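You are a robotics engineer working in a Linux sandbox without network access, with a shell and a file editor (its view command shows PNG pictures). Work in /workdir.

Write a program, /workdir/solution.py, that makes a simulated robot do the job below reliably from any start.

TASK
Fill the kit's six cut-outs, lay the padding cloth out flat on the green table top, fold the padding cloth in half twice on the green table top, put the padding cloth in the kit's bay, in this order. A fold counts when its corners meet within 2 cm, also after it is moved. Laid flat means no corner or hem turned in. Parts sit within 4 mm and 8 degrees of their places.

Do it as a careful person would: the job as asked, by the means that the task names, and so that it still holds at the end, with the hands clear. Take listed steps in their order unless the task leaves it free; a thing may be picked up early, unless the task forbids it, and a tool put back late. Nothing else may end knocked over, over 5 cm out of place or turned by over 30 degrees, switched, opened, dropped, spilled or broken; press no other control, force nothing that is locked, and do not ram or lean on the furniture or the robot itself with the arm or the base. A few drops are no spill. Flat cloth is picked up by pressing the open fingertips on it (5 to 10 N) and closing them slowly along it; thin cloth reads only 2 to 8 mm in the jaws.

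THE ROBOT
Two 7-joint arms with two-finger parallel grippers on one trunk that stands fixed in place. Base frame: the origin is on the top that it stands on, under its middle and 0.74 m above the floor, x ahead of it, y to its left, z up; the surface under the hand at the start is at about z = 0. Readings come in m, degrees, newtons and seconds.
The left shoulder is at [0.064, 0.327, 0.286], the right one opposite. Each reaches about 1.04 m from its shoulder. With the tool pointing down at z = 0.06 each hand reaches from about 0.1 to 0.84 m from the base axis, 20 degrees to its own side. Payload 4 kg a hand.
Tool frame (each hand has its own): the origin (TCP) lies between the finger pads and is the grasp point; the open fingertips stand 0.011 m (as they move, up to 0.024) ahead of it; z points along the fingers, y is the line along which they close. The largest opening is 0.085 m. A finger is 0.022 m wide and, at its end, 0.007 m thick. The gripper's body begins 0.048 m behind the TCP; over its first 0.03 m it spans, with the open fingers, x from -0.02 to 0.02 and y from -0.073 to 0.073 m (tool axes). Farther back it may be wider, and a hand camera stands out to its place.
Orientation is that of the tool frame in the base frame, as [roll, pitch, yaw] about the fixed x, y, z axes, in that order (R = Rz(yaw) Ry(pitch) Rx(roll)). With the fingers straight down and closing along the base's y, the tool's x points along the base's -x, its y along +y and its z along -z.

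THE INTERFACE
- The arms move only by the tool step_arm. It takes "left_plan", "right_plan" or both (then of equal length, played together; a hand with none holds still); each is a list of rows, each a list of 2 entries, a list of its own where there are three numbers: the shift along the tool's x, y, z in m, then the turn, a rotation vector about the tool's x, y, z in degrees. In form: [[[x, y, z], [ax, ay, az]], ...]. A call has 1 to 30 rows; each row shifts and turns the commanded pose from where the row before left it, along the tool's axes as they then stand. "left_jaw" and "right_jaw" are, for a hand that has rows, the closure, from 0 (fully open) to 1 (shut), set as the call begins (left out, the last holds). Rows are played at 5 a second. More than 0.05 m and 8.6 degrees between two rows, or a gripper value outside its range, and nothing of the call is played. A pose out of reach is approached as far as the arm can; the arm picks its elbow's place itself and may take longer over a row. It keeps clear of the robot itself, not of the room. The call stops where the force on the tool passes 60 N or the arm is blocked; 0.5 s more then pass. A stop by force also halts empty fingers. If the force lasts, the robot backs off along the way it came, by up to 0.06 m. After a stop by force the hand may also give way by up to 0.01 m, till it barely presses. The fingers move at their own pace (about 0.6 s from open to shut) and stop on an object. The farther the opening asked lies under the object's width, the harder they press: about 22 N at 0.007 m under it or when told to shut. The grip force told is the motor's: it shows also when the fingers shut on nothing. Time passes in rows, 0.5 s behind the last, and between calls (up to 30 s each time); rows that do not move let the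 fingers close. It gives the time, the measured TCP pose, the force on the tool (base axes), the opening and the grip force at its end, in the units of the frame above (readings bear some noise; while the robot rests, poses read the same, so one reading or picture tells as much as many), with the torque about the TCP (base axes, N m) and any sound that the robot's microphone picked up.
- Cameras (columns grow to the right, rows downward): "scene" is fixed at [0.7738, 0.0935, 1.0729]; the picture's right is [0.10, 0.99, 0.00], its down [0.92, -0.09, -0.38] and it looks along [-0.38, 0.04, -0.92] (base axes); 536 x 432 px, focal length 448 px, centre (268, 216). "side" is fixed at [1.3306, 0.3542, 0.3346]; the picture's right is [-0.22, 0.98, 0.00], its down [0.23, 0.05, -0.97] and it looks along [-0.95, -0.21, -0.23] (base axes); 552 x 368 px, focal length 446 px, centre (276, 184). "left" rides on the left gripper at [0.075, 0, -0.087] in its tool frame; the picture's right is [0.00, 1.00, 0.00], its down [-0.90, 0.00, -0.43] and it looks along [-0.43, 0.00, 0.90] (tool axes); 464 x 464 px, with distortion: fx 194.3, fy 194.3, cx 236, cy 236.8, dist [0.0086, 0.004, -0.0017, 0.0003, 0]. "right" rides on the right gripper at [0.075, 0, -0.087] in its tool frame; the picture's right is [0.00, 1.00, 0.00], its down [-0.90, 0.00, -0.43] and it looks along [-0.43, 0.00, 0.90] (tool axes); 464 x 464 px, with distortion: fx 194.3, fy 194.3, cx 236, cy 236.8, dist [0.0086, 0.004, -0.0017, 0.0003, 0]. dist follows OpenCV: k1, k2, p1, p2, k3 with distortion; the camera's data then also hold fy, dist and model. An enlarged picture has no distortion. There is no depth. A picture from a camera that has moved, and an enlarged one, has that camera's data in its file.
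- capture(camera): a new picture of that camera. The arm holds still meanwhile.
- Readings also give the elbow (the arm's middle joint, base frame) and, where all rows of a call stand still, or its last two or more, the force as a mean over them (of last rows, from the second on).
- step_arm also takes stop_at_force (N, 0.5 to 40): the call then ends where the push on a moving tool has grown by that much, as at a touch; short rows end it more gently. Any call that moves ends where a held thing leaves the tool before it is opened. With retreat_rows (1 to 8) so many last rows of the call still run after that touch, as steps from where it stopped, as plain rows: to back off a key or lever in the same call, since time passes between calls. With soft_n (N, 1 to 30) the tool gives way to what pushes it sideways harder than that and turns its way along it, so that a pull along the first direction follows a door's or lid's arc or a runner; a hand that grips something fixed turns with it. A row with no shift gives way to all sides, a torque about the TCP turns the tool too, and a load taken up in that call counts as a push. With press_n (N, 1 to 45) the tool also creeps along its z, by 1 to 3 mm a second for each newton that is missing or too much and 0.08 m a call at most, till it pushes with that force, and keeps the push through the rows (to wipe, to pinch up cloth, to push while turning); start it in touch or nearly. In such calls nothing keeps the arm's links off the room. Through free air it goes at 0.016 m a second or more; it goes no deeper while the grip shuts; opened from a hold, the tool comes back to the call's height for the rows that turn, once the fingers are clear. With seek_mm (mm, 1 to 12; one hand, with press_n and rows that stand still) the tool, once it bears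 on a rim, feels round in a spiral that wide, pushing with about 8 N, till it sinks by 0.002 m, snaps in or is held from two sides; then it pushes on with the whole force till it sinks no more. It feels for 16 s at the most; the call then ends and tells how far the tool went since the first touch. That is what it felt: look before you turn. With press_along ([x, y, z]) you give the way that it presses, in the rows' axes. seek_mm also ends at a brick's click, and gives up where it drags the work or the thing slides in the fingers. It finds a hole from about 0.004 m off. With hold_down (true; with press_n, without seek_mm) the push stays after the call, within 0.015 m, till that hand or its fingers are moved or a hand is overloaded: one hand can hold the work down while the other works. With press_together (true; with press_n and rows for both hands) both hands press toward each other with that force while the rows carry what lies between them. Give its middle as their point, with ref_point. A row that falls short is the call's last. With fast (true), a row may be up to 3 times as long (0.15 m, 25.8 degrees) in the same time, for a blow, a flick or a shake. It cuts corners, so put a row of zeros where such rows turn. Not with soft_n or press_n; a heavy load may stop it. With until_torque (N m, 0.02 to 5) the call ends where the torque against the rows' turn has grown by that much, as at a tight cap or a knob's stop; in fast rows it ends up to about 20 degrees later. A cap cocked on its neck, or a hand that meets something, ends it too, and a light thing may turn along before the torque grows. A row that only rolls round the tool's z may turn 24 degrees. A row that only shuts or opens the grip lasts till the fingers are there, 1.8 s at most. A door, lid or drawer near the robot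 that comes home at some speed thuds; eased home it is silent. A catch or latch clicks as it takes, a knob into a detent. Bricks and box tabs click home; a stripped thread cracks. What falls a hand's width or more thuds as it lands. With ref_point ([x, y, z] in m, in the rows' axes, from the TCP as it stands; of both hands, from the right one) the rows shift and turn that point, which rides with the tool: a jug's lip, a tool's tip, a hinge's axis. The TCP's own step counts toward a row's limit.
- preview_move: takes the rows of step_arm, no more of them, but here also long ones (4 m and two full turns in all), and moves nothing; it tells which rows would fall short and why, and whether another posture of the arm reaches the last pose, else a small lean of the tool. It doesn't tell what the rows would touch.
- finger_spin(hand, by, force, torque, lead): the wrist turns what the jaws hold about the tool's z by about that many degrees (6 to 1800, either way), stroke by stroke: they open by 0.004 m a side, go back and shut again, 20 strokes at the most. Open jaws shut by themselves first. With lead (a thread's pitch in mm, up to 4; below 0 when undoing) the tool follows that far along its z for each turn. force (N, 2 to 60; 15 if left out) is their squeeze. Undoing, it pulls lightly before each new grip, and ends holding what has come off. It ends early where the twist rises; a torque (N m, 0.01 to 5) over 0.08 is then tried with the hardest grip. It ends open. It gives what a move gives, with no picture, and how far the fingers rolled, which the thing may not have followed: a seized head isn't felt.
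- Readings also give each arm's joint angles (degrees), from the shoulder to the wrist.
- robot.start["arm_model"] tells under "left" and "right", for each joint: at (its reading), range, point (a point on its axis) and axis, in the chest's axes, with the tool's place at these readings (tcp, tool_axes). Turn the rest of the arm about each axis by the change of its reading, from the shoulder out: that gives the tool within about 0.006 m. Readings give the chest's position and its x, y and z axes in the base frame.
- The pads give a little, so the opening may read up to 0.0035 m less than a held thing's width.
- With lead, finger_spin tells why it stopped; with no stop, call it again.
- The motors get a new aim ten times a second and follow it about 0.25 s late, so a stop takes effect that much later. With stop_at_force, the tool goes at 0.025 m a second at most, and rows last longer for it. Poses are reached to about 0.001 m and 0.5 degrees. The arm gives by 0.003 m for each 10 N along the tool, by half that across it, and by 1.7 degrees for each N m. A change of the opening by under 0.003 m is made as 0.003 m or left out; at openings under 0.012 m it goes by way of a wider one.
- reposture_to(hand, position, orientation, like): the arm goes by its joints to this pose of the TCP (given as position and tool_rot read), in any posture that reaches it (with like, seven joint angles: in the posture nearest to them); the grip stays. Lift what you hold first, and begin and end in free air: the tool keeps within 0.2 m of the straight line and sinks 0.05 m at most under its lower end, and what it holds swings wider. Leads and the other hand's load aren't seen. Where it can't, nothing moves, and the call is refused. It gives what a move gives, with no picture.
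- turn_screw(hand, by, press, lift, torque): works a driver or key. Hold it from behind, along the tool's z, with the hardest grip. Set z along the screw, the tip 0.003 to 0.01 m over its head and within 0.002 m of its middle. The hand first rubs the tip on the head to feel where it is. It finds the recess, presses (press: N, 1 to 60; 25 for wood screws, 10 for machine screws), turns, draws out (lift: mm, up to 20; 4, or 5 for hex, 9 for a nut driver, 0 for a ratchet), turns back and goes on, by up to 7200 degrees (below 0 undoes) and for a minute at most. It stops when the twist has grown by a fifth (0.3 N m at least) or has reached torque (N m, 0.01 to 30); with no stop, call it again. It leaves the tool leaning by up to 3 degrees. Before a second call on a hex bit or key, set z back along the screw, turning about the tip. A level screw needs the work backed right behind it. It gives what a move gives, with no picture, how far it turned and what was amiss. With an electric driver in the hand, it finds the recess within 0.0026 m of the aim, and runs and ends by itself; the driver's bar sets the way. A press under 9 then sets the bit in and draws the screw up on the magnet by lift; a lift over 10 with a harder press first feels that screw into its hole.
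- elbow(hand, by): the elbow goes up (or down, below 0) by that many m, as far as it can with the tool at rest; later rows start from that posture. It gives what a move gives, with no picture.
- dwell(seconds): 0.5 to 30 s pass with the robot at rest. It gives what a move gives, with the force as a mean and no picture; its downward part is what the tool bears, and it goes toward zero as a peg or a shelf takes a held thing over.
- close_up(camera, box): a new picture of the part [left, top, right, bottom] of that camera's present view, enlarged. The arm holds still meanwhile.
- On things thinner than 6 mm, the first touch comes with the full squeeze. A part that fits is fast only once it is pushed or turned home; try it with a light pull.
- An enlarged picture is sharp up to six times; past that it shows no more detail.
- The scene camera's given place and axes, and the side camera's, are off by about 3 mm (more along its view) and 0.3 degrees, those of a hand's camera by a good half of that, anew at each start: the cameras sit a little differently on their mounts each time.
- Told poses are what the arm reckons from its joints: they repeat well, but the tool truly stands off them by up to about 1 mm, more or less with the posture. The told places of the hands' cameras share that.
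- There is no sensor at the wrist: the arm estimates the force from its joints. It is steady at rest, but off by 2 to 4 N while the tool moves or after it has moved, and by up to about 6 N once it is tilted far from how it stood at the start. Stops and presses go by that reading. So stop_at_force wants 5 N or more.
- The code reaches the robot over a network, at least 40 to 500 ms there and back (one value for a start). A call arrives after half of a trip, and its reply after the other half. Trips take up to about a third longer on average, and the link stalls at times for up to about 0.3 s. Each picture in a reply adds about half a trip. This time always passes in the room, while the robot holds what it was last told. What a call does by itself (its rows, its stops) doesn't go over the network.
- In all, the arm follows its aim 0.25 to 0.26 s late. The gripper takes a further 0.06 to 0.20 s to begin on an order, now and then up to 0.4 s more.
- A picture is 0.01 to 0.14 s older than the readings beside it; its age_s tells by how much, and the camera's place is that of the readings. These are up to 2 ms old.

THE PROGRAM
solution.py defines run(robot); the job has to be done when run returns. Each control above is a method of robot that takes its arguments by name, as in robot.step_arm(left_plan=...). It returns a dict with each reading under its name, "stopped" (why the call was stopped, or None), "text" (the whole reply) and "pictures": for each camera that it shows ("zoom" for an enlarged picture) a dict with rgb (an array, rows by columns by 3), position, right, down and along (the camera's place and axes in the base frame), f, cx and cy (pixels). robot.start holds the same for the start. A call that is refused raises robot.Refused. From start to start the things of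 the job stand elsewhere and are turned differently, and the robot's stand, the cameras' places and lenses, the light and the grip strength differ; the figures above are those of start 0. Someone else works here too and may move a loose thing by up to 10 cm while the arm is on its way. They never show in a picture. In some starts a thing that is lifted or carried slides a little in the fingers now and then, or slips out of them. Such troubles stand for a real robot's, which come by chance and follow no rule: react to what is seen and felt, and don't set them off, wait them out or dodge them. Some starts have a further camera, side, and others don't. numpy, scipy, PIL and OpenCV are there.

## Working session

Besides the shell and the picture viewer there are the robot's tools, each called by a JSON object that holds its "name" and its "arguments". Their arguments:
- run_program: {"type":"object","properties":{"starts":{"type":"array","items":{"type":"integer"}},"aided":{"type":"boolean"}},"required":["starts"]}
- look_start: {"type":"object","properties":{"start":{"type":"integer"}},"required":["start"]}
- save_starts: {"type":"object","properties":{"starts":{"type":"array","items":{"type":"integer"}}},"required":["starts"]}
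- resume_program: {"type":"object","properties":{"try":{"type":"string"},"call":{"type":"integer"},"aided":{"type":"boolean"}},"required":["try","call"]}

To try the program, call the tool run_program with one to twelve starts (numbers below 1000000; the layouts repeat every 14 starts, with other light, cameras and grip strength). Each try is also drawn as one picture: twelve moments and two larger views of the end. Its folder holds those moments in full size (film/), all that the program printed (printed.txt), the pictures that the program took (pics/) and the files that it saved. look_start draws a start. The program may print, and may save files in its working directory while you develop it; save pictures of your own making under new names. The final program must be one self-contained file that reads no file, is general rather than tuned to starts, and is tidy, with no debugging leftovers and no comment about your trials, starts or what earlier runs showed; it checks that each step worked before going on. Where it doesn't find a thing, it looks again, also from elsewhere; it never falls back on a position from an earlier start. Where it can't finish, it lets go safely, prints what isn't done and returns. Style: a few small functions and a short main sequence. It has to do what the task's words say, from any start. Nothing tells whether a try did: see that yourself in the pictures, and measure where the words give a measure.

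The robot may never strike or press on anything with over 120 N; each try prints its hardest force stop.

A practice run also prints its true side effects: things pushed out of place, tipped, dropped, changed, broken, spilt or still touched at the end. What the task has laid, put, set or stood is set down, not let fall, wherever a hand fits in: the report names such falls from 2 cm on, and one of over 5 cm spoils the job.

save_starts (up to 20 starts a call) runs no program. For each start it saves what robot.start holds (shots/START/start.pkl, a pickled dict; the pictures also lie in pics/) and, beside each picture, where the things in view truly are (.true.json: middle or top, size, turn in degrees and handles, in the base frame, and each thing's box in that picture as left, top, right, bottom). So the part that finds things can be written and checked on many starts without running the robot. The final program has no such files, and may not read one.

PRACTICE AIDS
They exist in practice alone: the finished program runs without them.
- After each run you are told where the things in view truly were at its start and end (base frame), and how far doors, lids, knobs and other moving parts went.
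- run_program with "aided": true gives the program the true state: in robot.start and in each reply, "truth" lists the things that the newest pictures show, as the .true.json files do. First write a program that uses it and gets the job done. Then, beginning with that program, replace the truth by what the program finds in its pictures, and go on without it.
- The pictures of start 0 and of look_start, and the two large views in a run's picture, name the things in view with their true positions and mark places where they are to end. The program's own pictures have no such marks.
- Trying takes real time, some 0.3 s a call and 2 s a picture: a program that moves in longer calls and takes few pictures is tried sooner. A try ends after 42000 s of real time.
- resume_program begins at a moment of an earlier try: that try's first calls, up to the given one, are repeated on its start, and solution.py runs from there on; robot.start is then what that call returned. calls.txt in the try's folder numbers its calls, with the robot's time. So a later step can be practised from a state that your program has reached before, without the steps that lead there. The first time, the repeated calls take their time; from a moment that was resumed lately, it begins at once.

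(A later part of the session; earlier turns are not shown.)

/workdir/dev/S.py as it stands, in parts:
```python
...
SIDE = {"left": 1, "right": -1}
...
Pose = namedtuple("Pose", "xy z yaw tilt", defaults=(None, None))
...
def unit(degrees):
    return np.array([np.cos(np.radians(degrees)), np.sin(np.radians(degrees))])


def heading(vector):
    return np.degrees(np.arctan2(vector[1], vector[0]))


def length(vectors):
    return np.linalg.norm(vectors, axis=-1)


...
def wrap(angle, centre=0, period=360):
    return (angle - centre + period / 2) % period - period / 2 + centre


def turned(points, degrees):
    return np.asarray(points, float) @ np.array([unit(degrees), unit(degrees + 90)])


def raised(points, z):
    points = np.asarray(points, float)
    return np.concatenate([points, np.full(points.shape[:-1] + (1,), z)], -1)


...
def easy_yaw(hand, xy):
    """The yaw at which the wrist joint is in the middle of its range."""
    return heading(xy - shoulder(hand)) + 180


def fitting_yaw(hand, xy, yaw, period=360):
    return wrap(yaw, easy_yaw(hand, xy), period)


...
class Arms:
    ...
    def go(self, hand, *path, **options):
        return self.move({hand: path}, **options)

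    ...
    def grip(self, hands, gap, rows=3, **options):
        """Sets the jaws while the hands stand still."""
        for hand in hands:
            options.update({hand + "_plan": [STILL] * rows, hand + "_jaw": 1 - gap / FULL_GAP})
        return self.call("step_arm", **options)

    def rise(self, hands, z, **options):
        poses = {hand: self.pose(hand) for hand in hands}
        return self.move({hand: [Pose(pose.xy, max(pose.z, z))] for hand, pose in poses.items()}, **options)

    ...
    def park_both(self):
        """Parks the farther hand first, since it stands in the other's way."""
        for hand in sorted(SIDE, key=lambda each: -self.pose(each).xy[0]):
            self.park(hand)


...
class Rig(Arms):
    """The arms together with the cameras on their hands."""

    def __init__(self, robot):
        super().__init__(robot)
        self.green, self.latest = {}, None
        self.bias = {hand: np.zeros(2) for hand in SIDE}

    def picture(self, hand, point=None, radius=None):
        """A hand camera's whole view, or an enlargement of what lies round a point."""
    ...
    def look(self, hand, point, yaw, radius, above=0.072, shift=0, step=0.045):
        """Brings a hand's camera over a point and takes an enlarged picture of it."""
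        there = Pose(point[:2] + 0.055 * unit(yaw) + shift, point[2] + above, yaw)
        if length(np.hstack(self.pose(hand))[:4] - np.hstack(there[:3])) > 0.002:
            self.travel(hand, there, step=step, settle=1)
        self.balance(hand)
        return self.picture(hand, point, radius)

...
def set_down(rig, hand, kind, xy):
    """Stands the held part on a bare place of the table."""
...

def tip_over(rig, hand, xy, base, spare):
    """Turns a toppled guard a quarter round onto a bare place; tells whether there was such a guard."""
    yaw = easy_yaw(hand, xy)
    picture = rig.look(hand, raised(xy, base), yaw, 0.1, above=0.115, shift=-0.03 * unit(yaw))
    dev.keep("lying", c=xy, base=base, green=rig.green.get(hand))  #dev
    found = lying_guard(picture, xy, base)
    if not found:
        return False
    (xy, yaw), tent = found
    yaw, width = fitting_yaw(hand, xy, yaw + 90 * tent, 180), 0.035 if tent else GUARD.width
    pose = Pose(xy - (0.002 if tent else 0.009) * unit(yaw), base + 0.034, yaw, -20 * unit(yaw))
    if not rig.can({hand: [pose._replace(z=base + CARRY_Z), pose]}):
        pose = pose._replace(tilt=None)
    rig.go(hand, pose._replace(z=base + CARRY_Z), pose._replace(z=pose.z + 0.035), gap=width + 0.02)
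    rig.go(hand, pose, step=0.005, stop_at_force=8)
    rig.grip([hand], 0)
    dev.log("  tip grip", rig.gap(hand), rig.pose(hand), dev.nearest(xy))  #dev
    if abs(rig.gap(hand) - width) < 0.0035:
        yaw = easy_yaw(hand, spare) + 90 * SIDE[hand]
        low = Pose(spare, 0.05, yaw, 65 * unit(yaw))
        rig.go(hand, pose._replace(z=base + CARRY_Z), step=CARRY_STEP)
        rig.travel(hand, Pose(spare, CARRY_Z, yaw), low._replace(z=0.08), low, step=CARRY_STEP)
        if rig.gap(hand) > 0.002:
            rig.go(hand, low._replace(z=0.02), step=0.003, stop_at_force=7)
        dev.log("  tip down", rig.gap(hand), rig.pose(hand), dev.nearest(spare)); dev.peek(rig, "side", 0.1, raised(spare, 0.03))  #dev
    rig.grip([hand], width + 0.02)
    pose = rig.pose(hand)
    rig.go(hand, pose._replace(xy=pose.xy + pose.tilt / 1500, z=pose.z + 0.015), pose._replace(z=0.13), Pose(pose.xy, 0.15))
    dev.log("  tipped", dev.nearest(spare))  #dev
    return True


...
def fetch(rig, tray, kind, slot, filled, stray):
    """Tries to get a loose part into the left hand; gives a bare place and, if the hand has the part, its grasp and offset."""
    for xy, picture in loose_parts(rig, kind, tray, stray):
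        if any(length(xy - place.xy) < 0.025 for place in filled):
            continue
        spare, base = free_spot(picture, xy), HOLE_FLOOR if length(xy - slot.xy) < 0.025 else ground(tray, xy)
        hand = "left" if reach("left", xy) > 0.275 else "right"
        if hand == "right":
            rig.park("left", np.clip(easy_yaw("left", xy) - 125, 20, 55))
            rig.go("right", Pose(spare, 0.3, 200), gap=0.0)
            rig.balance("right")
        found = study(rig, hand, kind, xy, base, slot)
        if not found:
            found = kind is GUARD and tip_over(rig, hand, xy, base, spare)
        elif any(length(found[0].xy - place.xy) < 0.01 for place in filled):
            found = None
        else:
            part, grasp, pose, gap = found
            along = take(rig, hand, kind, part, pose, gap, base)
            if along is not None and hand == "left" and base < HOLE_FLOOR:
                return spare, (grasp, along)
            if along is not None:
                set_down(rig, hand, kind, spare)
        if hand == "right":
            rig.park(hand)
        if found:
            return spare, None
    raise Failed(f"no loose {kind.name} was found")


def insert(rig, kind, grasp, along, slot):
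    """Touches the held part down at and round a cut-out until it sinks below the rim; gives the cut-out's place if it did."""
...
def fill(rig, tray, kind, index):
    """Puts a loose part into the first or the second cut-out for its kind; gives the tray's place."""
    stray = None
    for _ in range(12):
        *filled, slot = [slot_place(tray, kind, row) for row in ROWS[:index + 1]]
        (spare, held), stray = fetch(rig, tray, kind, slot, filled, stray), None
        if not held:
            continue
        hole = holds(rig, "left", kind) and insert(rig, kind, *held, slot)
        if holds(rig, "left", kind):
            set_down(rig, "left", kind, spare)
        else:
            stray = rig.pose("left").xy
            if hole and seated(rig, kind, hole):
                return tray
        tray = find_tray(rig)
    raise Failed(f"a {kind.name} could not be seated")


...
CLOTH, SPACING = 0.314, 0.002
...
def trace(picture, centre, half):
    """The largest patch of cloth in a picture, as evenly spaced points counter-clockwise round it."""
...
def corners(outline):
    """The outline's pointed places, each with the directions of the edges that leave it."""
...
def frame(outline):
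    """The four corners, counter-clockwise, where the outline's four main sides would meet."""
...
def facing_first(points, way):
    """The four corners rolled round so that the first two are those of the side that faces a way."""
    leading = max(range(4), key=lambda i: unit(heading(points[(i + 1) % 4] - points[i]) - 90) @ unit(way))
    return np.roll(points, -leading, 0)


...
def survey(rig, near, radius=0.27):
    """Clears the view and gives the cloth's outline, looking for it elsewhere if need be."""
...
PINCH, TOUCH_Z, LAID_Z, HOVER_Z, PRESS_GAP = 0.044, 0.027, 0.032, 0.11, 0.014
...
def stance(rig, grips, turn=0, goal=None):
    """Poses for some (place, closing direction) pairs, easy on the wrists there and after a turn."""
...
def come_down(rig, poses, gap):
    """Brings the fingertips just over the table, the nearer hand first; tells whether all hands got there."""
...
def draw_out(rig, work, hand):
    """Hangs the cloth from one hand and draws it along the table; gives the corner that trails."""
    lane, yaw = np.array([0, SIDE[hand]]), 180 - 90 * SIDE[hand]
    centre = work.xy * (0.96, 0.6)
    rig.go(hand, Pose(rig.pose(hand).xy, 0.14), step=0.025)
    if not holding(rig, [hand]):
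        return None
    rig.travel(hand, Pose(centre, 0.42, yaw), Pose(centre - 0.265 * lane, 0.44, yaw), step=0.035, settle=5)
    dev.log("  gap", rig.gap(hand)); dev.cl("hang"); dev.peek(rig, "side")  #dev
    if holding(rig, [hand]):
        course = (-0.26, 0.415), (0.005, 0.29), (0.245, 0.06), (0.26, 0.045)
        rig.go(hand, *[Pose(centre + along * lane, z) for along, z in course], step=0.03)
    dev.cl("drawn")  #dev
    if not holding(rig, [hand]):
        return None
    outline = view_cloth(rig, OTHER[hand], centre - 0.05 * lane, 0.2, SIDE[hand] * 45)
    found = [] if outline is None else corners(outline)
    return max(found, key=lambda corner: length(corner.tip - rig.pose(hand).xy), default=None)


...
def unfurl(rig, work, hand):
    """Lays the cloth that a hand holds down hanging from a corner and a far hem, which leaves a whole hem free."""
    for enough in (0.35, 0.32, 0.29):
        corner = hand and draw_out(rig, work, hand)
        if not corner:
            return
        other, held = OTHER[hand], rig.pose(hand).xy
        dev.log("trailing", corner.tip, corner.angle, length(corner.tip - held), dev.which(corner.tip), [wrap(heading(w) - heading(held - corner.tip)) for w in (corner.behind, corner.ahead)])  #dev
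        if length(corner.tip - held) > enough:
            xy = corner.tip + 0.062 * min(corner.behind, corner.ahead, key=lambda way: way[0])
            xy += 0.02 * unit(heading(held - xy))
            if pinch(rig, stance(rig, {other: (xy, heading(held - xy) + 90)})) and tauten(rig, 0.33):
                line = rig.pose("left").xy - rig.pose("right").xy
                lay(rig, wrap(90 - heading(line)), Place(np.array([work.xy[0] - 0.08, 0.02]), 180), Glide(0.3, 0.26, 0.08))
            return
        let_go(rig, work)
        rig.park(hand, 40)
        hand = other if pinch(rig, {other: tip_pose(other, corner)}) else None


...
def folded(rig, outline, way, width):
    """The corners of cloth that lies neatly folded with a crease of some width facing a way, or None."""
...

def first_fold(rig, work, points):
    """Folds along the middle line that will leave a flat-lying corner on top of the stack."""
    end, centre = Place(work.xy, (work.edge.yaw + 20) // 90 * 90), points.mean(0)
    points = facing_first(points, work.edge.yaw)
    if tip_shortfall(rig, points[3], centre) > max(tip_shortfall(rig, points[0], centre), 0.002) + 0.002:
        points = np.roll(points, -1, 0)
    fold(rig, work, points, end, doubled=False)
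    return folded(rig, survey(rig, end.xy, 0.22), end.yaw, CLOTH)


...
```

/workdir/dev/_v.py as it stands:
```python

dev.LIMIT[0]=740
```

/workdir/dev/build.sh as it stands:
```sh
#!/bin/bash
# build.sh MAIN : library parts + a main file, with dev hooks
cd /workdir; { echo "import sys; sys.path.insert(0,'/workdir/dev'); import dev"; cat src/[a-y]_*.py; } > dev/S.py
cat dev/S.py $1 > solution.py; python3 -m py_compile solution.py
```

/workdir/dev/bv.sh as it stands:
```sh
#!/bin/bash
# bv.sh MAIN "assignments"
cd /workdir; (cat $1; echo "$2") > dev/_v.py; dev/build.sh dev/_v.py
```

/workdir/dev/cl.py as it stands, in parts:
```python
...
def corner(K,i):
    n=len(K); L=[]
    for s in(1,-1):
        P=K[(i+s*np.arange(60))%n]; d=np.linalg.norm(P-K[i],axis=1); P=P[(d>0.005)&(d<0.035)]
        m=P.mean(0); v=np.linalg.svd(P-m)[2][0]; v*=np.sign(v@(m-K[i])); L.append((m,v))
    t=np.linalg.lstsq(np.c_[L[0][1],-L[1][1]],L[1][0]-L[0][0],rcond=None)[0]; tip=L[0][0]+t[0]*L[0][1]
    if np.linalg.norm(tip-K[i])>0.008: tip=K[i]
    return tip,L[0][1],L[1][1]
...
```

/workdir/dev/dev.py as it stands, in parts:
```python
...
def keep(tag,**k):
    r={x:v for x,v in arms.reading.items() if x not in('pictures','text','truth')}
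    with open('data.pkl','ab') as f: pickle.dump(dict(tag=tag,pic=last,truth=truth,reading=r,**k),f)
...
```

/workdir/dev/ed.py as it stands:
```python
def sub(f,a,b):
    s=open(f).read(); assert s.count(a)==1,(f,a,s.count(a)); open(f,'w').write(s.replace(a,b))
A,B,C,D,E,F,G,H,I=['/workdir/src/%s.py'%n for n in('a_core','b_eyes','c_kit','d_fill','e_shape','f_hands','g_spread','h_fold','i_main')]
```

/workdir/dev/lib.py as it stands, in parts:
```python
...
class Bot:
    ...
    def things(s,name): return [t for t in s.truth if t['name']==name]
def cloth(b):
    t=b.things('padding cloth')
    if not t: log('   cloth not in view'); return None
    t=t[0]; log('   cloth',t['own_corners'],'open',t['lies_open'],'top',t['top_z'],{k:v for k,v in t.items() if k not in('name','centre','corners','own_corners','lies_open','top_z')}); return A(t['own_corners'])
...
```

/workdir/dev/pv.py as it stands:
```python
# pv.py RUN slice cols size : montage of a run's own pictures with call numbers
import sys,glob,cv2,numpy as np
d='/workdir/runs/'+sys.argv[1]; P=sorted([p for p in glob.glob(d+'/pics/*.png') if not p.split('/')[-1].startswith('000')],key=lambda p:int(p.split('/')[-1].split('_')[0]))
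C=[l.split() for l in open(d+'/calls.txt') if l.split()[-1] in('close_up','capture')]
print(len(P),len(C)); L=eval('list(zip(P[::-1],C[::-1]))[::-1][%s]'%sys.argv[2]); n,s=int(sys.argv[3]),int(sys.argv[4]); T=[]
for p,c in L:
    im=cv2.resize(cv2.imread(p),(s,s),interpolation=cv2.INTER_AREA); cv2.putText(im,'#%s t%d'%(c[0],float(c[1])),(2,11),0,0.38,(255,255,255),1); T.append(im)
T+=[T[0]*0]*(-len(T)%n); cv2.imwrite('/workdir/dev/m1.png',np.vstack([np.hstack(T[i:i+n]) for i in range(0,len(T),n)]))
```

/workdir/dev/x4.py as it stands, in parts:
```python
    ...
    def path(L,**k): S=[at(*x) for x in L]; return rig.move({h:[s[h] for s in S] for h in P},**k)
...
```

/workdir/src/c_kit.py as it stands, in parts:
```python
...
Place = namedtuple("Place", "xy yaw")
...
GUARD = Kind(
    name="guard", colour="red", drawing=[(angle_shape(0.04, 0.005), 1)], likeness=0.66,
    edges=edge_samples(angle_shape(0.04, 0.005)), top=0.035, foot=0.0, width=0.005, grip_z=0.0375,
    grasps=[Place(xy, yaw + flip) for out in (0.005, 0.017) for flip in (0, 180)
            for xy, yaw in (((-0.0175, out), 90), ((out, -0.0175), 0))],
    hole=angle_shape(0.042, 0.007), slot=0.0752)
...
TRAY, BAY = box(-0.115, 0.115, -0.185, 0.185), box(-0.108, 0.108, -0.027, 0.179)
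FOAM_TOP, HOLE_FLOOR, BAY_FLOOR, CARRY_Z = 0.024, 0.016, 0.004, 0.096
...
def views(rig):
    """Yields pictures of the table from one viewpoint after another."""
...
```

```bash
cd /workdir && python3 - <<'E'
import glob,re,numpy as np
for f in sorted(glob.glob('runs/120_*/log.txt')):
    L=open(f).read().split('\n'); l90=int(re.search(r'start(\d+)',f).group(1))%14 in(3,6,13)
    for i,l in enumerate(L):
        if 'RESULT fold2' in l:
            C=np.array([[int(x) for x in m.split()] for m in re.findall(r'\((.*?)\)',L[i+1])]).astype(float)
            bay='BAY' in L[i-1]
            d=C[:,:2]-C[:,:2].mean(0)
            if l90: d=np.c_[d[:,1],-d[:,0]]   # u along tray yaw, v = tray yaw + 90
            if bay: d=np.c_[-d[:,1],d[:,0]]
            print(f[9:-8],'bay  ' if bay else 'table',' '.join('(%3d %3d %2d)'%(a,b,z) for (a,b),z in zip(d,C[:,2])),l.split()[-1],'xy',round(np.linalg.norm(d[:,None]-d,axis=2).max()),L[i+2][12:75])
E
```

```text
start54 table (  0  -5  1) ( -2   9  1) (  0   0  9) (  1  -4  3) 16 xy 15 excess [0. 7. 5. 4.] astray 3 missing [1 2 4 2] calls 397
start54 bay   (  0  -3  5) ( -2   5  5) (  0   0 14) (  1  -2  7) 10 xy 9 excess [3. 8. 4. 5.] astray 3 missing [1 3 4 2] calls 423
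start55 table ( -7  12  3) (  3  -6  1) (  1  -5  2) (  1  -1  4) 21 xy 21 excess [-3.  5. 18.  6.] astray 11 missing [1 1 14 4] calls 392
start55 table ( 26 -13  1) (-11   4  1) (-12   5  2) ( -3   3  4) 43 xy 43 excess [-3. 27. 17. -0.] astray 21 missing [2 3 30 2] calls 831
start56 table (  0   1  1) (  3  -2  2) ( -1  -1  3) (  0   2  8) 9 xy 6 excess [3. 6. 5. 8.] astray 4 missing [1 3 3 5] calls 406
start56 bay   ( -2   0  5) (  0  -3  6) ( -1  -4  8) (  4   8 12) 14 xy 14 excess [-5. 11.  6. -2.] astray 3 missing [1 4 5 3] calls 432
start57 table (  1  -4  1) ( -1   9  1) ( -4   0 11) (  3  -3  3) 14 xy 14 excess [ 1. 11.  7.  6.] astray 6 missing [1 1 4 8] calls 927
start57 bay   (  1  -2  6) (  0   3  5) ( -4   1 16) (  3  -2  8) 12 xy 8 excess [ 1.  9. 10.  6.] astray 5 missing [1 5 4 7] calls 953
start58 table ( -6   6 20) ( -4   1  1) (  5  -7  3) (  5   0 10) 25 xy 18 excess [ 3. 15.  7.  4.] astray 8 missing [3 4 10 2] calls 507
start58 table ( -3   1 13) (  2  -2  4) ( -2  -3  1) (  4   3  1) 15 xy 10 excess [3. 9. 9. 5.] astray 3 missing [2 2 4 2] calls 1049
start58 bay   ( -2   0 21) (  1  -1  9) ( -2  -1  6) (  2   2  5) 17 xy 6 excess [4. 9. 8. 8.] astray 2 missing [0 2 2 2] calls 1075
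start59 table ( -4   5  1) (  2  -2  1) (  0  -2  7) (  1  -1  9) 12 xy 11 excess [-2.  4.  5.  4.] astray 4 missing [1 1 5 3] calls 420
start59 bay   ( -3   4  5) (  2   0  5) (  0  -1 11) (  1  -1 12) 10 xy 8 excess [3. 3. 3. 5.] astray 3 missing [1 0 2 4] calls 446
start60 table ( -5   1  5) (  0  -4  3) ( -2  -6  1) (  9   9  1) 19 xy 19 excess [-3.  9.  7.  1.] astray 4 missing [2 2 6 2] calls 484
start60 bay   ( -2  -4  5) (  5  -1  3) (  5  -3  1) ( -8   8  1) 18 xy 18 excess [ 1. 11.  3. -0.] astray 5 missing [2 4 6 3] calls 522
start60 bay   ( -8  17 13) (  2   1  8) (  0  -1  6) (  5 -17  5) 39 xy 38 excess [-4.  8.  6. -3.] astray 10 missing [0 3 13 4] calls 546
start61 table (  2  -5  1) ( -1  10  4) ( -2  -1  8) (  1  -2  2) 16 xy 16 excess [-0.  6.  5.  3.] astray 2 missing [1 1 3 1] calls 512
start61 bay   (  2  -3  7) ( -1   5  8) ( -1   0 13) (  0  -2  8) 10 xy 10 excess [1. 7. 5. 4.] astray 2 missing [1 1 3 1] calls 538
start62 table ( -4   0 23) (  0   7  1) ( -5  -5  5) (  9  -1  4) 24 xy 16 excess [-3.  7.  4.  2.] astray 3 missing [1 2 5 2] calls 724
start62 bay   ( -2   2 29) ( -4   1  5) ( -4  -5  9) ( 10   2  8) 25 xy 17 excess [1. 7. 4. 6.] astray 4 missing [1 2 1 1] calls 750
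start63 table ( -7   0 14) (  4  -6 17) ( -3  -9  4) (  6  16  6) 27 xy 28 excess [ 1. 11.  4.  3.] astray 4 missing [1 1 6 2] calls 832
start63 bay   (-10   5 20) (  8  -3 30) ( -1 -13 15) (  3  10 12) 24 xy 24 excess [-1. 21.  6.  4.] astray 8 missing [3 6 9 6] calls 858
start63 table ( -4   0 13) (  5   6  1) (  1  -3  2) ( -2  -2  4) 16 xy 11 excess [-2.  6.  4.  4.] astray 2 missing [2 1 3 3] calls 1287
start63 bay   ( -2   0 18) (  3   3  5) (  1  -1  8) ( -2  -1  9) 14 xy 8 excess [-0.  5.  5.  1.] astray 3 missing [1 2 2 3] calls 1313
start65 table ( -5  -2 10) (  1  -2  9) ( -2  -4  1) (  6   8  1) 18 xy 16 excess [-2.  7.  4.  3.] astray 2 missing [1 2 2 3] calls 729
start65 bay   ( -2  -1 16) (  2   2 15) (  0  -1  6) (  1   1  5) 12 xy 6 excess [1. 6. 4. 4.] astray 2 missing [1 2 2 2] calls 755
```

```bash
cd /workdir && python3 - <<'E'
import sys; sys.path.insert(0,'dev')
from ed import *
# E: which end of a toppled guard is its top
sub(B,'''    """The arms together with the cameras on their hands."""''','''    """The arms together with the cameras on their hands, and what is known of guards that left them."""''')
sub(B,"self.green, self.latest = {}, None","self.green, self.latest, self.falls = {}, None, []")
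sub(D,'''def tip_over(rig, hand, xy, base, spare):
    """Turns a toppled guard a quarter round onto a bare place; tells whether there was such a guard."""
''','''def note_fall(rig, hand, kind, grasp):
    """Notes where a guard left a hand, and the ways its top would point if it fell on one leg or on both."""
    if kind is GUARD:
        hollow = rig.pose(hand).yaw - grasp.yaw + 45
        rig.falls.append((rig.pose(hand).xy, (hollow + 115 * np.sign(grasp.xy[1] - grasp.xy[0]), hollow)))


def tip_over(rig, hand, xy, base, spare):
    """Puts a toppled guard on a bare place, a turn nearer to standing on its foot; tells whether there was such a guard."""
''')
sub(D,'''    (xy, yaw), tent = found
    yaw, width = fitting_yaw(hand, xy, yaw + 90 * tent, 180), 0.035 if tent else GUARD.width
''','''    (xy, axis), tent = found
    top = wrap(axis, next((ways[tent] for place, ways in rig.falls[::-1] if length(place - xy) < 0.15), yaw + 180), 180)
    yaw, width = fitting_yaw(hand, xy, top + 180), 0.035 if tent else GUARD.width
    awkward = not tent and abs(yaw - easy_yaw(hand, xy)) > 120
    if tent or awkward:
        yaw = fitting_yaw(hand, xy, axis + 90 * tent, 180)
''')
sub(D,'''        low = Pose(spare, 0.05, yaw, 65 * unit(yaw))
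''','''        low = Pose(spare, 0.05, yaw, (-20 if awkward else 65) * unit(yaw))
''')
sub(D,'''    pose = rig.pose(hand)
    rig.go(hand, pose._replace(xy=pose.xy + pose.tilt''','''    top, pose = top + rig.pose(hand).yaw - pose.yaw, rig.pose(hand)
    rig.falls.append((pose.xy, (top, top)))
    rig.go(hand, pose._replace(xy=pose.xy + pose.tilt''')
sub(D,'''                set_down(rig, hand, kind, spare)
        if hand == "right":''','''                set_down(rig, hand, kind, spare)
            note_fall(rig, hand, kind, grasp)
        if hand == "right":''')
sub(D,'''            stray = rig.pose("left").xy
''','''            stray = rig.pose("left").xy
            note_fall(rig, "left", kind, held[0])
''')
E
cat > dev/x42.py <<'E'

def slant(rig,tip,out):
    R=[]
    for s in (0,0.12):
        yaw=easy_yaw("left",tip)
        pic=rig.look("left",raised(tip,0.004),yaw,0.07,above=0.1,shift=-s*out)
        o=trace(pic,tip,0.09); dev.keep("cloth",c=tip,half=0.09,outline=o,green=rig.green.get("left"),hand="left",bias=rig.bias["left"])
        R.append((((o-tip)@out).max()*1000,(tip-pic.position[:2])@out/pic.position[2]))
    dev.log("slant",R); dev.cl("now")
def run(robot):
    rig=Rig(robot); dev.RESUMED[0]=True
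    rig.park_both(); next(views(rig))
    t=dev.things("kit tray")[0]; tray=Place(np.array(t["centre"][:2]),t["yaw"]); dev.YAW[0]=tray.yaw
    bay = tray.xy + turned(BAY.mean(0), tray.yaw)
    outline=survey(rig,bay,0.17); folded(rig,outline,tray.yaw,CLOTH/2); P=facing_first(frame(outline),tray.yaw)
    tip=P[2]; out=unit(heading(tip-P.mean(0))); slant(rig,tip,out)
    for inset,force,rows in PATS:
        pose=stance(rig,{"left":(tip-inset*out,heading(out))})["left"]
        come_down(rig,{"left":pose._replace(xy=pose.xy-0.016*out,z=TOUCH_Z+0.03)},0)
        rig.go("left",pose._replace(xy=pose.xy-0.003*out,z=TOUCH_Z+0.016),pose._replace(z=TOUCH_Z+0.009),step=0.004)
        rig.grip(["left"],0,rows=rows,press_n=force); dev.log("pressed",rig.pose("left").z,rig.force("left")); dev.cl("pressed")
        rig.rise(["left"],0.09,step=0.008)
        slant(rig,tip,out)
    folded(rig,survey(rig,bay,0.17),tray.yaw,CLOTH/2)
PATS=[(0.014,6,6),(0.014,15,30),(0.026,15,30),(0.036,15,30)]
E
dev/bv.sh dev/x42.py ""; tail -3 runs/120_start62/calls.txt; tail -12 runs/122_start77/calls.txt
```

```text
750 1505.1 s close_up
751 1506.5 s step_arm
752 1510.7 s step_arm
869 1763.6 s step_arm
870 1767.0 s step_arm
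871 1768.4 s step_arm
872 1770.0 s step_arm
873 1771.0 s step_arm
874 1772.8 s step_arm
875 1774.6 s step_arm
876 1776.2 s step_arm
877 1778.0 s step_arm
878 1778.2 s close_up
879 1779.4 s step_arm
880 1780.8 s step_arm
```

{"name": "resume_program", "arguments": {"try": "120_start62", "call": 750, "aided": true}}

```text
start 62: the program crashed; ended at 1515 s after 5 calls; force stops 0; side effects: none; picture: runs/124_start62/film.png
truly, at the start (base frame, m): lashing coil middle [0.355, 0.203, 0.013], turned -131.0 degrees; small cam buckle middle [0.214, 0.258, 0.01], turned -112.0 degrees; edge guard middle [0.213, 0.154, 0.018], turned -160.0 degrees; lashing coil middle [0.459, 0.156, 0.013], turned 172.0 degrees; small cam buckle middle [0.32, 0.302, 0.01], turned 117.0 degrees; edge guard middle [0.236, 0.348, 0.018], turned 94.0 degrees; padding cloth middle [0.34, -0.082, 0.018], its own corners [[0.393, -0.167, 0.01], [0.397, -0.079, 0.001], [0.371, 0.002, 0.001], [0.249, -0.101, 0.001]], 23% lying open; green table top top [0.18, 0.21, 0.0], turned 90.0 degrees; kit's bay top [0.224, 0.54, 0.004], turned 90.0 degrees; kit tray middle [0.3, 0.54, 0.012], turned 90.0 degrees
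truly, at the end (base frame, m): lashing coil middle [0.371, 0.473, 0.029], turned -42.0 degrees; small cam buckle middle [0.372, 0.545, 0.026], turned 90.0 degrees; edge guard middle [0.372, 0.615, 0.034], turned 90.0 degrees; lashing coil middle [0.44, 0.474, 0.029], turned -88.0 degrees; small cam buckle middle [0.44, 0.546, 0.026], turned 90.0 degrees; edge guard middle [0.44, 0.614, 0.034], turned 90.0 degrees; padding cloth middle [0.22, 0.541, 0.008], its own corners [[0.15, 0.47, 0.029], [0.148, 0.469, 0.005], [0.148, 0.463, 0.009], [0.163, 0.47, 0.008]], 24% lying open; green table top top [0.18, 0.21, 0.0], turned 90.0 degrees; kit's bay top [0.224, 0.54, 0.004], turned 90.0 degrees
Traceback (most recent call last):
  File "solution.py", line 1562, in run
    t=dev.things("kit tray")[0]; tray=Place(np.array(t["centre"][:2]),t["yaw"]); dev.YAW[0]=tray.yaw
      ~~~~~~~~~~~~~~~~~~~~~~^^^
IndexError: list index out of range
```

```bash
cd /workdir; cut -c1-170 runs/124_start62/log.txt
```

```text
cut: runs/124_start62/log.txt: No such file or directory
```

```bash
cd /workdir && grep -c note_fall src/d_fill.py && python3 - <<'E'
s=open('dev/x42.py').read()
s=s.replace('''t=dev.things("kit tray")[0]; tray=Place(np.array(t["centre"][:2]),t["yaw"]); dev.YAW[0]=tray.yaw''','''tray=TRAYP; dev.YAW[0]=tray.yaw''')
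s+='TRAYP=Place(np.array([0.3,0.54]),90)\n'
open('dev/x42.py','w').write(s)
E
dev/bv.sh dev/x42.py ""
```

```text
3
```

{"name": "resume_program", "arguments": {"try": "120_start62", "call": 750, "aided": true}}

```text
start 62: the program crashed; ended at 1531 s after 12 calls; force stops 0; side effects: none; picture: runs/125_start62/film.png
truly, at the start (base frame, m): lashing coil middle [0.355, 0.203, 0.013], turned -131.0 degrees; small cam buckle middle [0.214, 0.258, 0.01], turned -112.0 degrees; edge guard middle [0.213, 0.154, 0.018], turned -160.0 degrees; lashing coil middle [0.459, 0.156, 0.013], turned 172.0 degrees; small cam buckle middle [0.32, 0.302, 0.01], turned 117.0 degrees; edge guard middle [0.236, 0.348, 0.018], turned 94.0 degrees; padding cloth middle [0.34, -0.082, 0.018], its own corners [[0.393, -0.167, 0.01], [0.397, -0.079, 0.001], [0.371, 0.002, 0.001], [0.249, -0.101, 0.001]], 23% lying open; green table top top [0.18, 0.21, 0.0], turned 90.0 degrees; kit's bay top [0.224, 0.54, 0.004], turned 90.0 degrees; kit tray middle [0.3, 0.54, 0.012], turned 90.0 degrees
truly, at the end (base frame, m): lashing coil middle [0.371, 0.473, 0.029], turned -42.0 degrees; small cam buckle middle [0.372, 0.545, 0.026], turned 90.0 degrees; edge guard middle [0.372, 0.615, 0.034], turned 90.0 degrees; lashing coil middle [0.44, 0.474, 0.029], turned -88.0 degrees; small cam buckle middle [0.44, 0.546, 0.026], turned 90.0 degrees; edge guard middle [0.44, 0.614, 0.034], turned 90.0 degrees; padding cloth middle [0.22, 0.541, 0.008], its own corners [[0.15, 0.47, 0.029], [0.148, 0.469, 0.005], [0.148, 0.463, 0.009], [0.163, 0.47, 0.008]], 24% lying open; green table top top [0.18, 0.21, 0.0], turned 90.0 degrees; kit's bay top [0.224,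 0.54, 0.004], turned 90.0 degrees; leaflet middle [-0.021, 0.615, 0.133], turned 90.0 degrees; kit tray middle [0.3, 0.54, 0.012], turned 90.0 degrees
Traceback (most recent call last):
  File "solution.py", line 1565, in run
    tip=P[2]; out=unit(heading(tip-P.mean(0))); slant(rig,tip,out)
                                                ~~~~~^^^^^^^^^^^^^
  File "solution.py", line 1557, in slant
    R.append((((o-tip)@out).max()*1000,(tip-pic.position[:2])@out/pic.position[2]))
                ~^~~~
TypeError: unsupported operand type(s) for -: 'NoneType' and 'float'
```

```bash
cd /workdir; cut -c1-170 runs/125_start62/log.txt
```

```text
 1527 RESULT fold2 max 25
 1527   # folded (470 -150 29) (469 -148 5) (463 -148 9) (470 -163 8) open 0.24 top 0.029 sides [24 7 17 25] diag [21 15]
 1527 CHECK excess [1. 7. 4. 5.] astray 3 missing [1 1 1 0] calls 10
 1527   step 0.01673
 1527   step 0.01904
```

```bash
cd /workdir && python3 - <<'E'
s=open('dev/x42.py').read()
a=s.index('def slant'); b=s.index('def run')
s=s[:a]+'''def slant(rig,tip,out):
    yaw=fitting_yaw("left",tip-0.1*out,heading(out)+90,180)
    pic=rig.look("left",raised(tip,0.004),yaw,0.1,above=0.11,shift=-0.14*out)
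    o=trace(pic,tip,0.13); dev.keep("cloth",c=tip,half=0.13,outline=o,green=rig.green.get("left"),hand="left",bias=rig.bias["left"])
    dev.log("slant",o is not None and ((o-tip)@out).max()*1000,(tip-pic.position[:2])@out/pic.position[2]); dev.cl("now")
'''+s[b:]
open('dev/x42.py','w').write(s)
E
dev/bv.sh dev/x42.py ""
```

```text
(no output)
```

{"name": "resume_program", "arguments": {"try": "120_start62", "call": 750, "aided": true}}

```text
start 62: the program ran to its end; ended at 1607 s after 53 calls; force stops 0; side effects: none; picture: runs/126_start62/film.png
truly, at the start (base frame, m): lashing coil middle [0.355, 0.203, 0.013], turned -131.0 degrees; small cam buckle middle [0.214, 0.258, 0.01], turned -112.0 degrees; edge guard middle [0.213, 0.154, 0.018], turned -160.0 degrees; lashing coil middle [0.459, 0.156, 0.013], turned 172.0 degrees; small cam buckle middle [0.32, 0.302, 0.01], turned 117.0 degrees; edge guard middle [0.236, 0.348, 0.018], turned 94.0 degrees; padding cloth middle [0.34, -0.082, 0.018], its own corners [[0.393, -0.167, 0.01], [0.397, -0.079, 0.001], [0.371, 0.002, 0.001], [0.249, -0.101, 0.001]], 23% lying open; green table top top [0.18, 0.21, 0.0], turned 90.0 degrees; kit's bay top [0.224, 0.54, 0.004], turned 90.0 degrees; kit tray middle [0.3, 0.54, 0.012], turned 90.0 degrees
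truly, at the end (base frame, m): lashing coil middle [0.371, 0.473, 0.029], turned -42.0 degrees; small cam buckle middle [0.371, 0.545, 0.026], turned 90.0 degrees; edge guard middle [0.372, 0.615, 0.034], turned 90.0 degrees; lashing coil middle [0.44, 0.474, 0.029], turned -88.0 degrees; small cam buckle middle [0.44, 0.546, 0.026], turned 90.0 degrees; edge guard middle [0.44, 0.614, 0.034], turned 90.0 degrees; padding cloth middle [0.22, 0.54, 0.008], its own corners [[0.145, 0.465, 0.017], [0.148, 0.469, 0.005], [0.148, 0.463, 0.009], [0.164, 0.477, 0.009]], 25% lying open; green table top top [0.18, 0.21, 0.0], turned 90.0 degrees; kit's bay top [0.224, 0.54, 0.004], turned 90.0 degrees; kit tray middle [0.3, 0.54, 0.012], turned 90.0 degrees; leaflet middle [-0.021, 0.615, 0.133], turned 90.0 degrees
```

```bash
cd /workdir; cut -c1-190 runs/126_start62/log.txt; python3 dev/pv.py 126_start62 : 4 380
```

```text
 1527 RESULT fold2 max 25
 1527   # folded (470 -150 29) (469 -148 5) (463 -148 9) (470 -163 8) open 0.24 top 0.029 sides [24 7 17 25] diag [21 15]
 1527 CHECK excess [1. 7. 4. 4.] astray 4 missing [1 1 1 1] calls 10
 1527   step 0.01624
 1527   step 0.01917
 1529 slant 1.529 0.6908
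 1529   # now (470 -150 29) (469 -148 5) (463 -148 9) (470 -163 8) open 0.24 top 0.029 sides [24 7 17 25] diag [21 15]
 1538 pressed 0.0325 [-1.9  0.7  0.9]
 1538   # pressed (468 -152 11) (469 -148 5) (463 -149 7) (470 -164 8) open 0.24 top 0.022 sides [7 6 17 13] diag [7 16]
 1542 slant 0.7183 0.6933
 1542   # now (469 -149 27) (469 -148 5) (463 -148 9) (470 -163 8) open 0.24 top 0.027 sides [22 7 17 24] diag [19 15]
 1556 pressed 0.0284 [-0.4  4.5 14.2]
 1556   # pressed (470 -153 10) (469 -148 5) (463 -148 4) (470 -164 8) open 0.24 top 0.022 sides [7 6 18 11] diag [10 16]
 1560 slant 0.0453 0.6863
 1560   # now (469 -149 27) (469 -148 5) (463 -148 9) (470 -164 8) open 0.24 top 0.027 sides [22 7 17 24] diag [19 16]
 1574 pressed 0.0316 [ 2.   0.2 15.4]
 1574   # pressed (465 -145 5) (469 -148 4) (463 -148 5) (476 -164 6) open 0.25 top 0.019 sides [5 6 21 22] diag [4 18]
 1577 slant -1.918 0.6936
 1577   # now (466 -146 16) (469 -148 5) (463 -148 9) (477 -164 9) open 0.25 top 0.019 sides [12 7 21 22] diag [8 18]
 1591 pressed 0.0327 [ 1.4  0.7 15.4]
 1591   # pressed (465 -145 10) (469 -148 5) (463 -148 6) (476 -164 6) open 0.25 top 0.019 sides [7 6 21 22] diag [5 17]
 1595 slant -0.9985 0.6916
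 1595   # now (465 -145 17) (469 -148 5) (463 -148 9) (477 -164 9) open 0.25 top 0.019 sides [13 7 21 24] diag [9 18]
 1607 RESULT fold2 max 24
 1607   # folded (465 -145 17) (469 -148 5) (463 -148 9) (477 -164 9) open 0.25 top 0.019 sides [13 7 21 24] diag [9 18]
 1607 CHECK excess [1. 4. 4. 5.] astray 3 missing [1 1 1 1] calls 53
 1607   step 0.01602
 1607   step 0.01965
10 121
```

View /workdir/dev/m1.png

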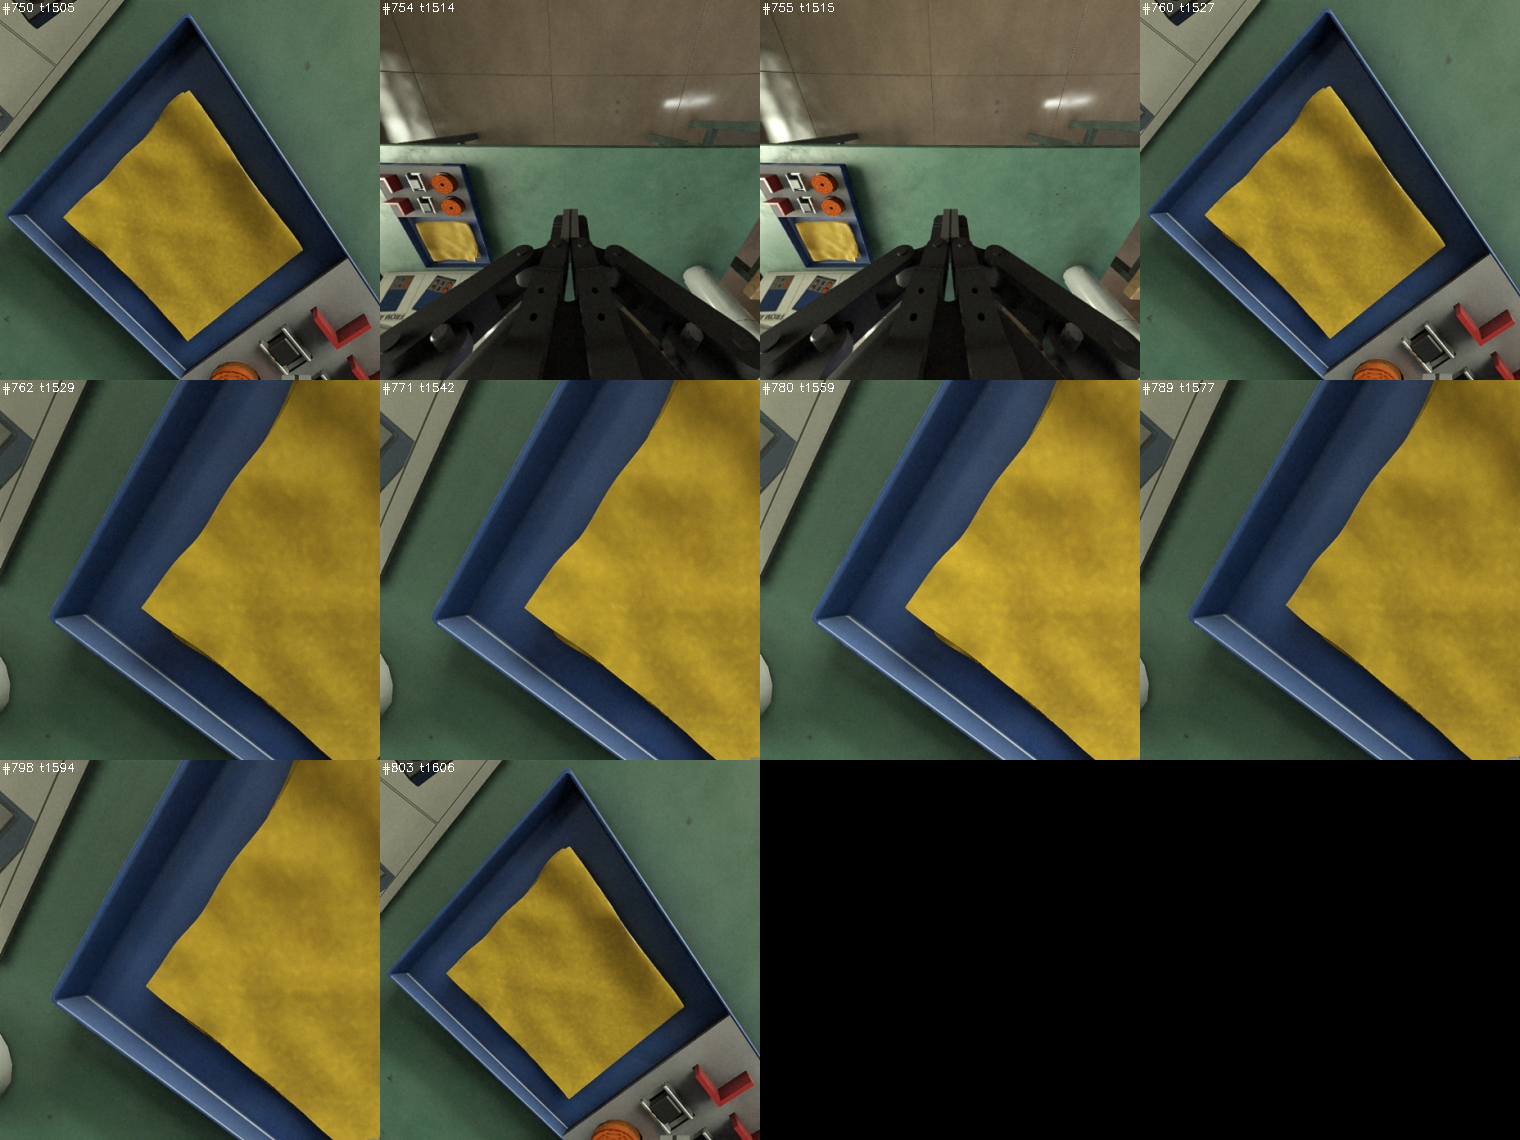

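```bash
cd /workdir && python3 - <<'E'
import sys; sys.path.insert(0,'dev')
from ed import *
sub(G,'''    found = [] if outline is None else corners(outline)
    return max(found, key=lambda corner: length(corner.tip - rig.pose(hand).xy), default=None)
''','''    found = {length(corner.tip - rig.pose(hand).xy): corner for corner in ([] if outline is None else corners(outline))}
    return found[max(found)] if max(found, default=0) > 0.18 else None
''')
sub(G,'''gives the corner that trails."""''','''gives the corner that trails, if one does."""''')
sub(G,'''        if not corner:
            return
''','''        if not corner:
            rig.rise(SIDE, 0.2, step=0.025)
            return
''')
sub(H,'''def first_fold(''','''def top_tip(rig, tip, out):
    """Where the uppermost of the stacked corners is and how high it stands, from two slanting views."""
    sights, yaw = [], fitting_yaw("left", tip - 0.135 * out, heading(out) + 90, 180)
    for away in 0.18, 0.09:
        picture = rig.look("left", raised(tip, 0), yaw, 0.1, above=0.115, shift=-away * out)
        outline = trace(picture, tip, 0.13)
        slant = (tip - picture.position[:2]) @ out / picture.position[2]
        sights.append((slant, 0 if outline is None else ((outline - tip) @ out).max()))
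    rise, beyond = np.polyfit(*np.transpose(sights), 1)
    nearer = 1 / (1 + rise / picture.position[2])
    dev.log("  top tip", sights, tip + beyond * nearer * out, rise * nearer + 0.002, dev.cloth())  #dev
    return tip + beyond * nearer * out, rise * nearer + 0.002


def pat_down(rig, points, base):
    """Presses on the stacked corners while the uppermost stands up; tells whether it lies close on the others."""
    out = unit(heading(points[2] - points[0]))
    tip, height = top_tip(rig, points[2], out)
    for inset in 0.008, 0.02:
        if height < base + 0.0165:
            break
        pose = stance(rig, {"left": (tip - inset * out, heading(out))})["left"]._replace(z=base + TOUCH_Z + 0.005)
        if come_down(rig, {"left": pose._replace(xy=pose.xy - 0.016 * out, z=pose.z + 0.021)}, 0):
            rig.go("left", pose._replace(xy=pose.xy - 0.003 * out, z=pose.z + 0.007), pose, step=0.004)
            rig.grip(["left"], 0, rows=25, press_n=15)
        rig.rise(["left"], HOVER_Z, step=0.01)
        tip, height = top_tip(rig, points[2], out)
    return height < base + 0.0185


def first_fold(''')
E
cat > dev/x43.py <<'E'

def run(robot):
    rig=Rig(robot); dev.RESUMED[0]=True
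    rig.park_both(); next(views(rig))
    tray=TRAYP; dev.YAW[0]=tray.yaw
    bay = tray.xy + turned(BAY.mean(0), tray.yaw)
    P=folded(rig,survey(rig,bay,0.17),tray.yaw,CLOTH/2)
    dev.log(pat_down(rig,P,BAY_FLOOR))
    folded(rig,survey(rig,bay,0.17),tray.yaw,CLOTH/2)
TRAYP=Place(np.array([0.3,0.54]),90)
E
dev/bv.sh dev/x43.py ""
```

```text
(no output)
```

{"name": "resume_program", "arguments": {"try": "120_start62", "call": 750, "aided": true}}

```text
start 62: the program ran to its end; ended at 1561 s after 30 calls; force stops 0; side effects: none; picture: runs/127_start62/film.png
truly, at the start (base frame, m): lashing coil middle [0.355, 0.203, 0.013], turned -131.0 degrees; small cam buckle middle [0.214, 0.258, 0.01], turned -112.0 degrees; edge guard middle [0.213, 0.154, 0.018], turned -160.0 degrees; lashing coil middle [0.459, 0.156, 0.013], turned 172.0 degrees; small cam buckle middle [0.32, 0.302, 0.01], turned 117.0 degrees; edge guard middle [0.236, 0.348, 0.018], turned 94.0 degrees; padding cloth middle [0.34, -0.082, 0.018], its own corners [[0.393, -0.167, 0.01], [0.397, -0.079, 0.001], [0.371, 0.002, 0.001], [0.249, -0.101, 0.001]], 23% lying open; green table top top [0.18, 0.21, 0.0], turned 90.0 degrees; kit's bay top [0.224, 0.54, 0.004], turned 90.0 degrees; kit tray middle [0.3, 0.54, 0.012], turned 90.0 degrees
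truly, at the end (base frame, m): lashing coil middle [0.371, 0.473, 0.029], turned -42.0 degrees; small cam buckle middle [0.372, 0.545, 0.026], turned 90.0 degrees; edge guard middle [0.372, 0.615, 0.034], turned 90.0 degrees; lashing coil middle [0.44, 0.474, 0.029], turned -88.0 degrees; small cam buckle middle [0.44, 0.546, 0.026], turned 90.0 degrees; edge guard middle [0.44, 0.614, 0.034], turned 90.0 degrees; padding cloth middle [0.22, 0.54, 0.008], its own corners [[0.146, 0.466, 0.017], [0.148, 0.469, 0.005], [0.148, 0.464, 0.009], [0.164, 0.477, 0.009]], 25% lying open; green table top top [0.18, 0.21, 0.0], turned 90.0 degrees; kit's bay top [0.224, 0.54, 0.004], turned 90.0 degrees; kit tray middle [0.3, 0.54, 0.012], turned 90.0 degrees; leaflet middle [-0.021, 0.615, 0.133], turned 90.0 degrees
```

```bash
cd /workdir; cut -c1-190 runs/127_start62/log.txt; python3 dev/pv.py 127_start62 3: 4 330
```

```text
 1527 RESULT fold2 max 25
 1527   # folded (470 -150 29) (469 -148 5) (463 -148 9) (470 -163 8) open 0.24 top 0.029 sides [24 7 17 25] diag [21 15]
 1527 CHECK excess [1. 6. 4. 5.] astray 3 missing [1 1 1 1] calls 10
 1527   step 0.01611
 1527   step 0.01871
 1531   top tip [[0.8845 0.007156] [0.4439 -0.005423]] [0.1518 0.4661] 0.02701 [[0.15  0.47  0.029]
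 [0.148 0.469 0.005]
 [0.148 0.463 0.009]
 [0.163 0.47  0.008]]
 1549   top tip [[0.8876 0.001443] [0.4434 -0.004612]] [0.1478 0.4619] 0.01477 [[0.146 0.466 0.017]
 [0.148 0.469 0.005]
 [0.148 0.464 0.009]
 [0.164 0.477 0.009]]
 1549 True
 1561 RESULT fold2 max 23
 1561   # folded (466 -146 17) (469 -148 5) (464 -148 9) (477 -164 9) open 0.25 top 0.019 sides [13 6 21 23] diag [8 18]
 1561 CHECK excess [2. 5. 4. 5.] astray 3 missing [1 2 1 0] calls 30
 1561   step 0.01465
 1561   step 0.0182
9 120
```

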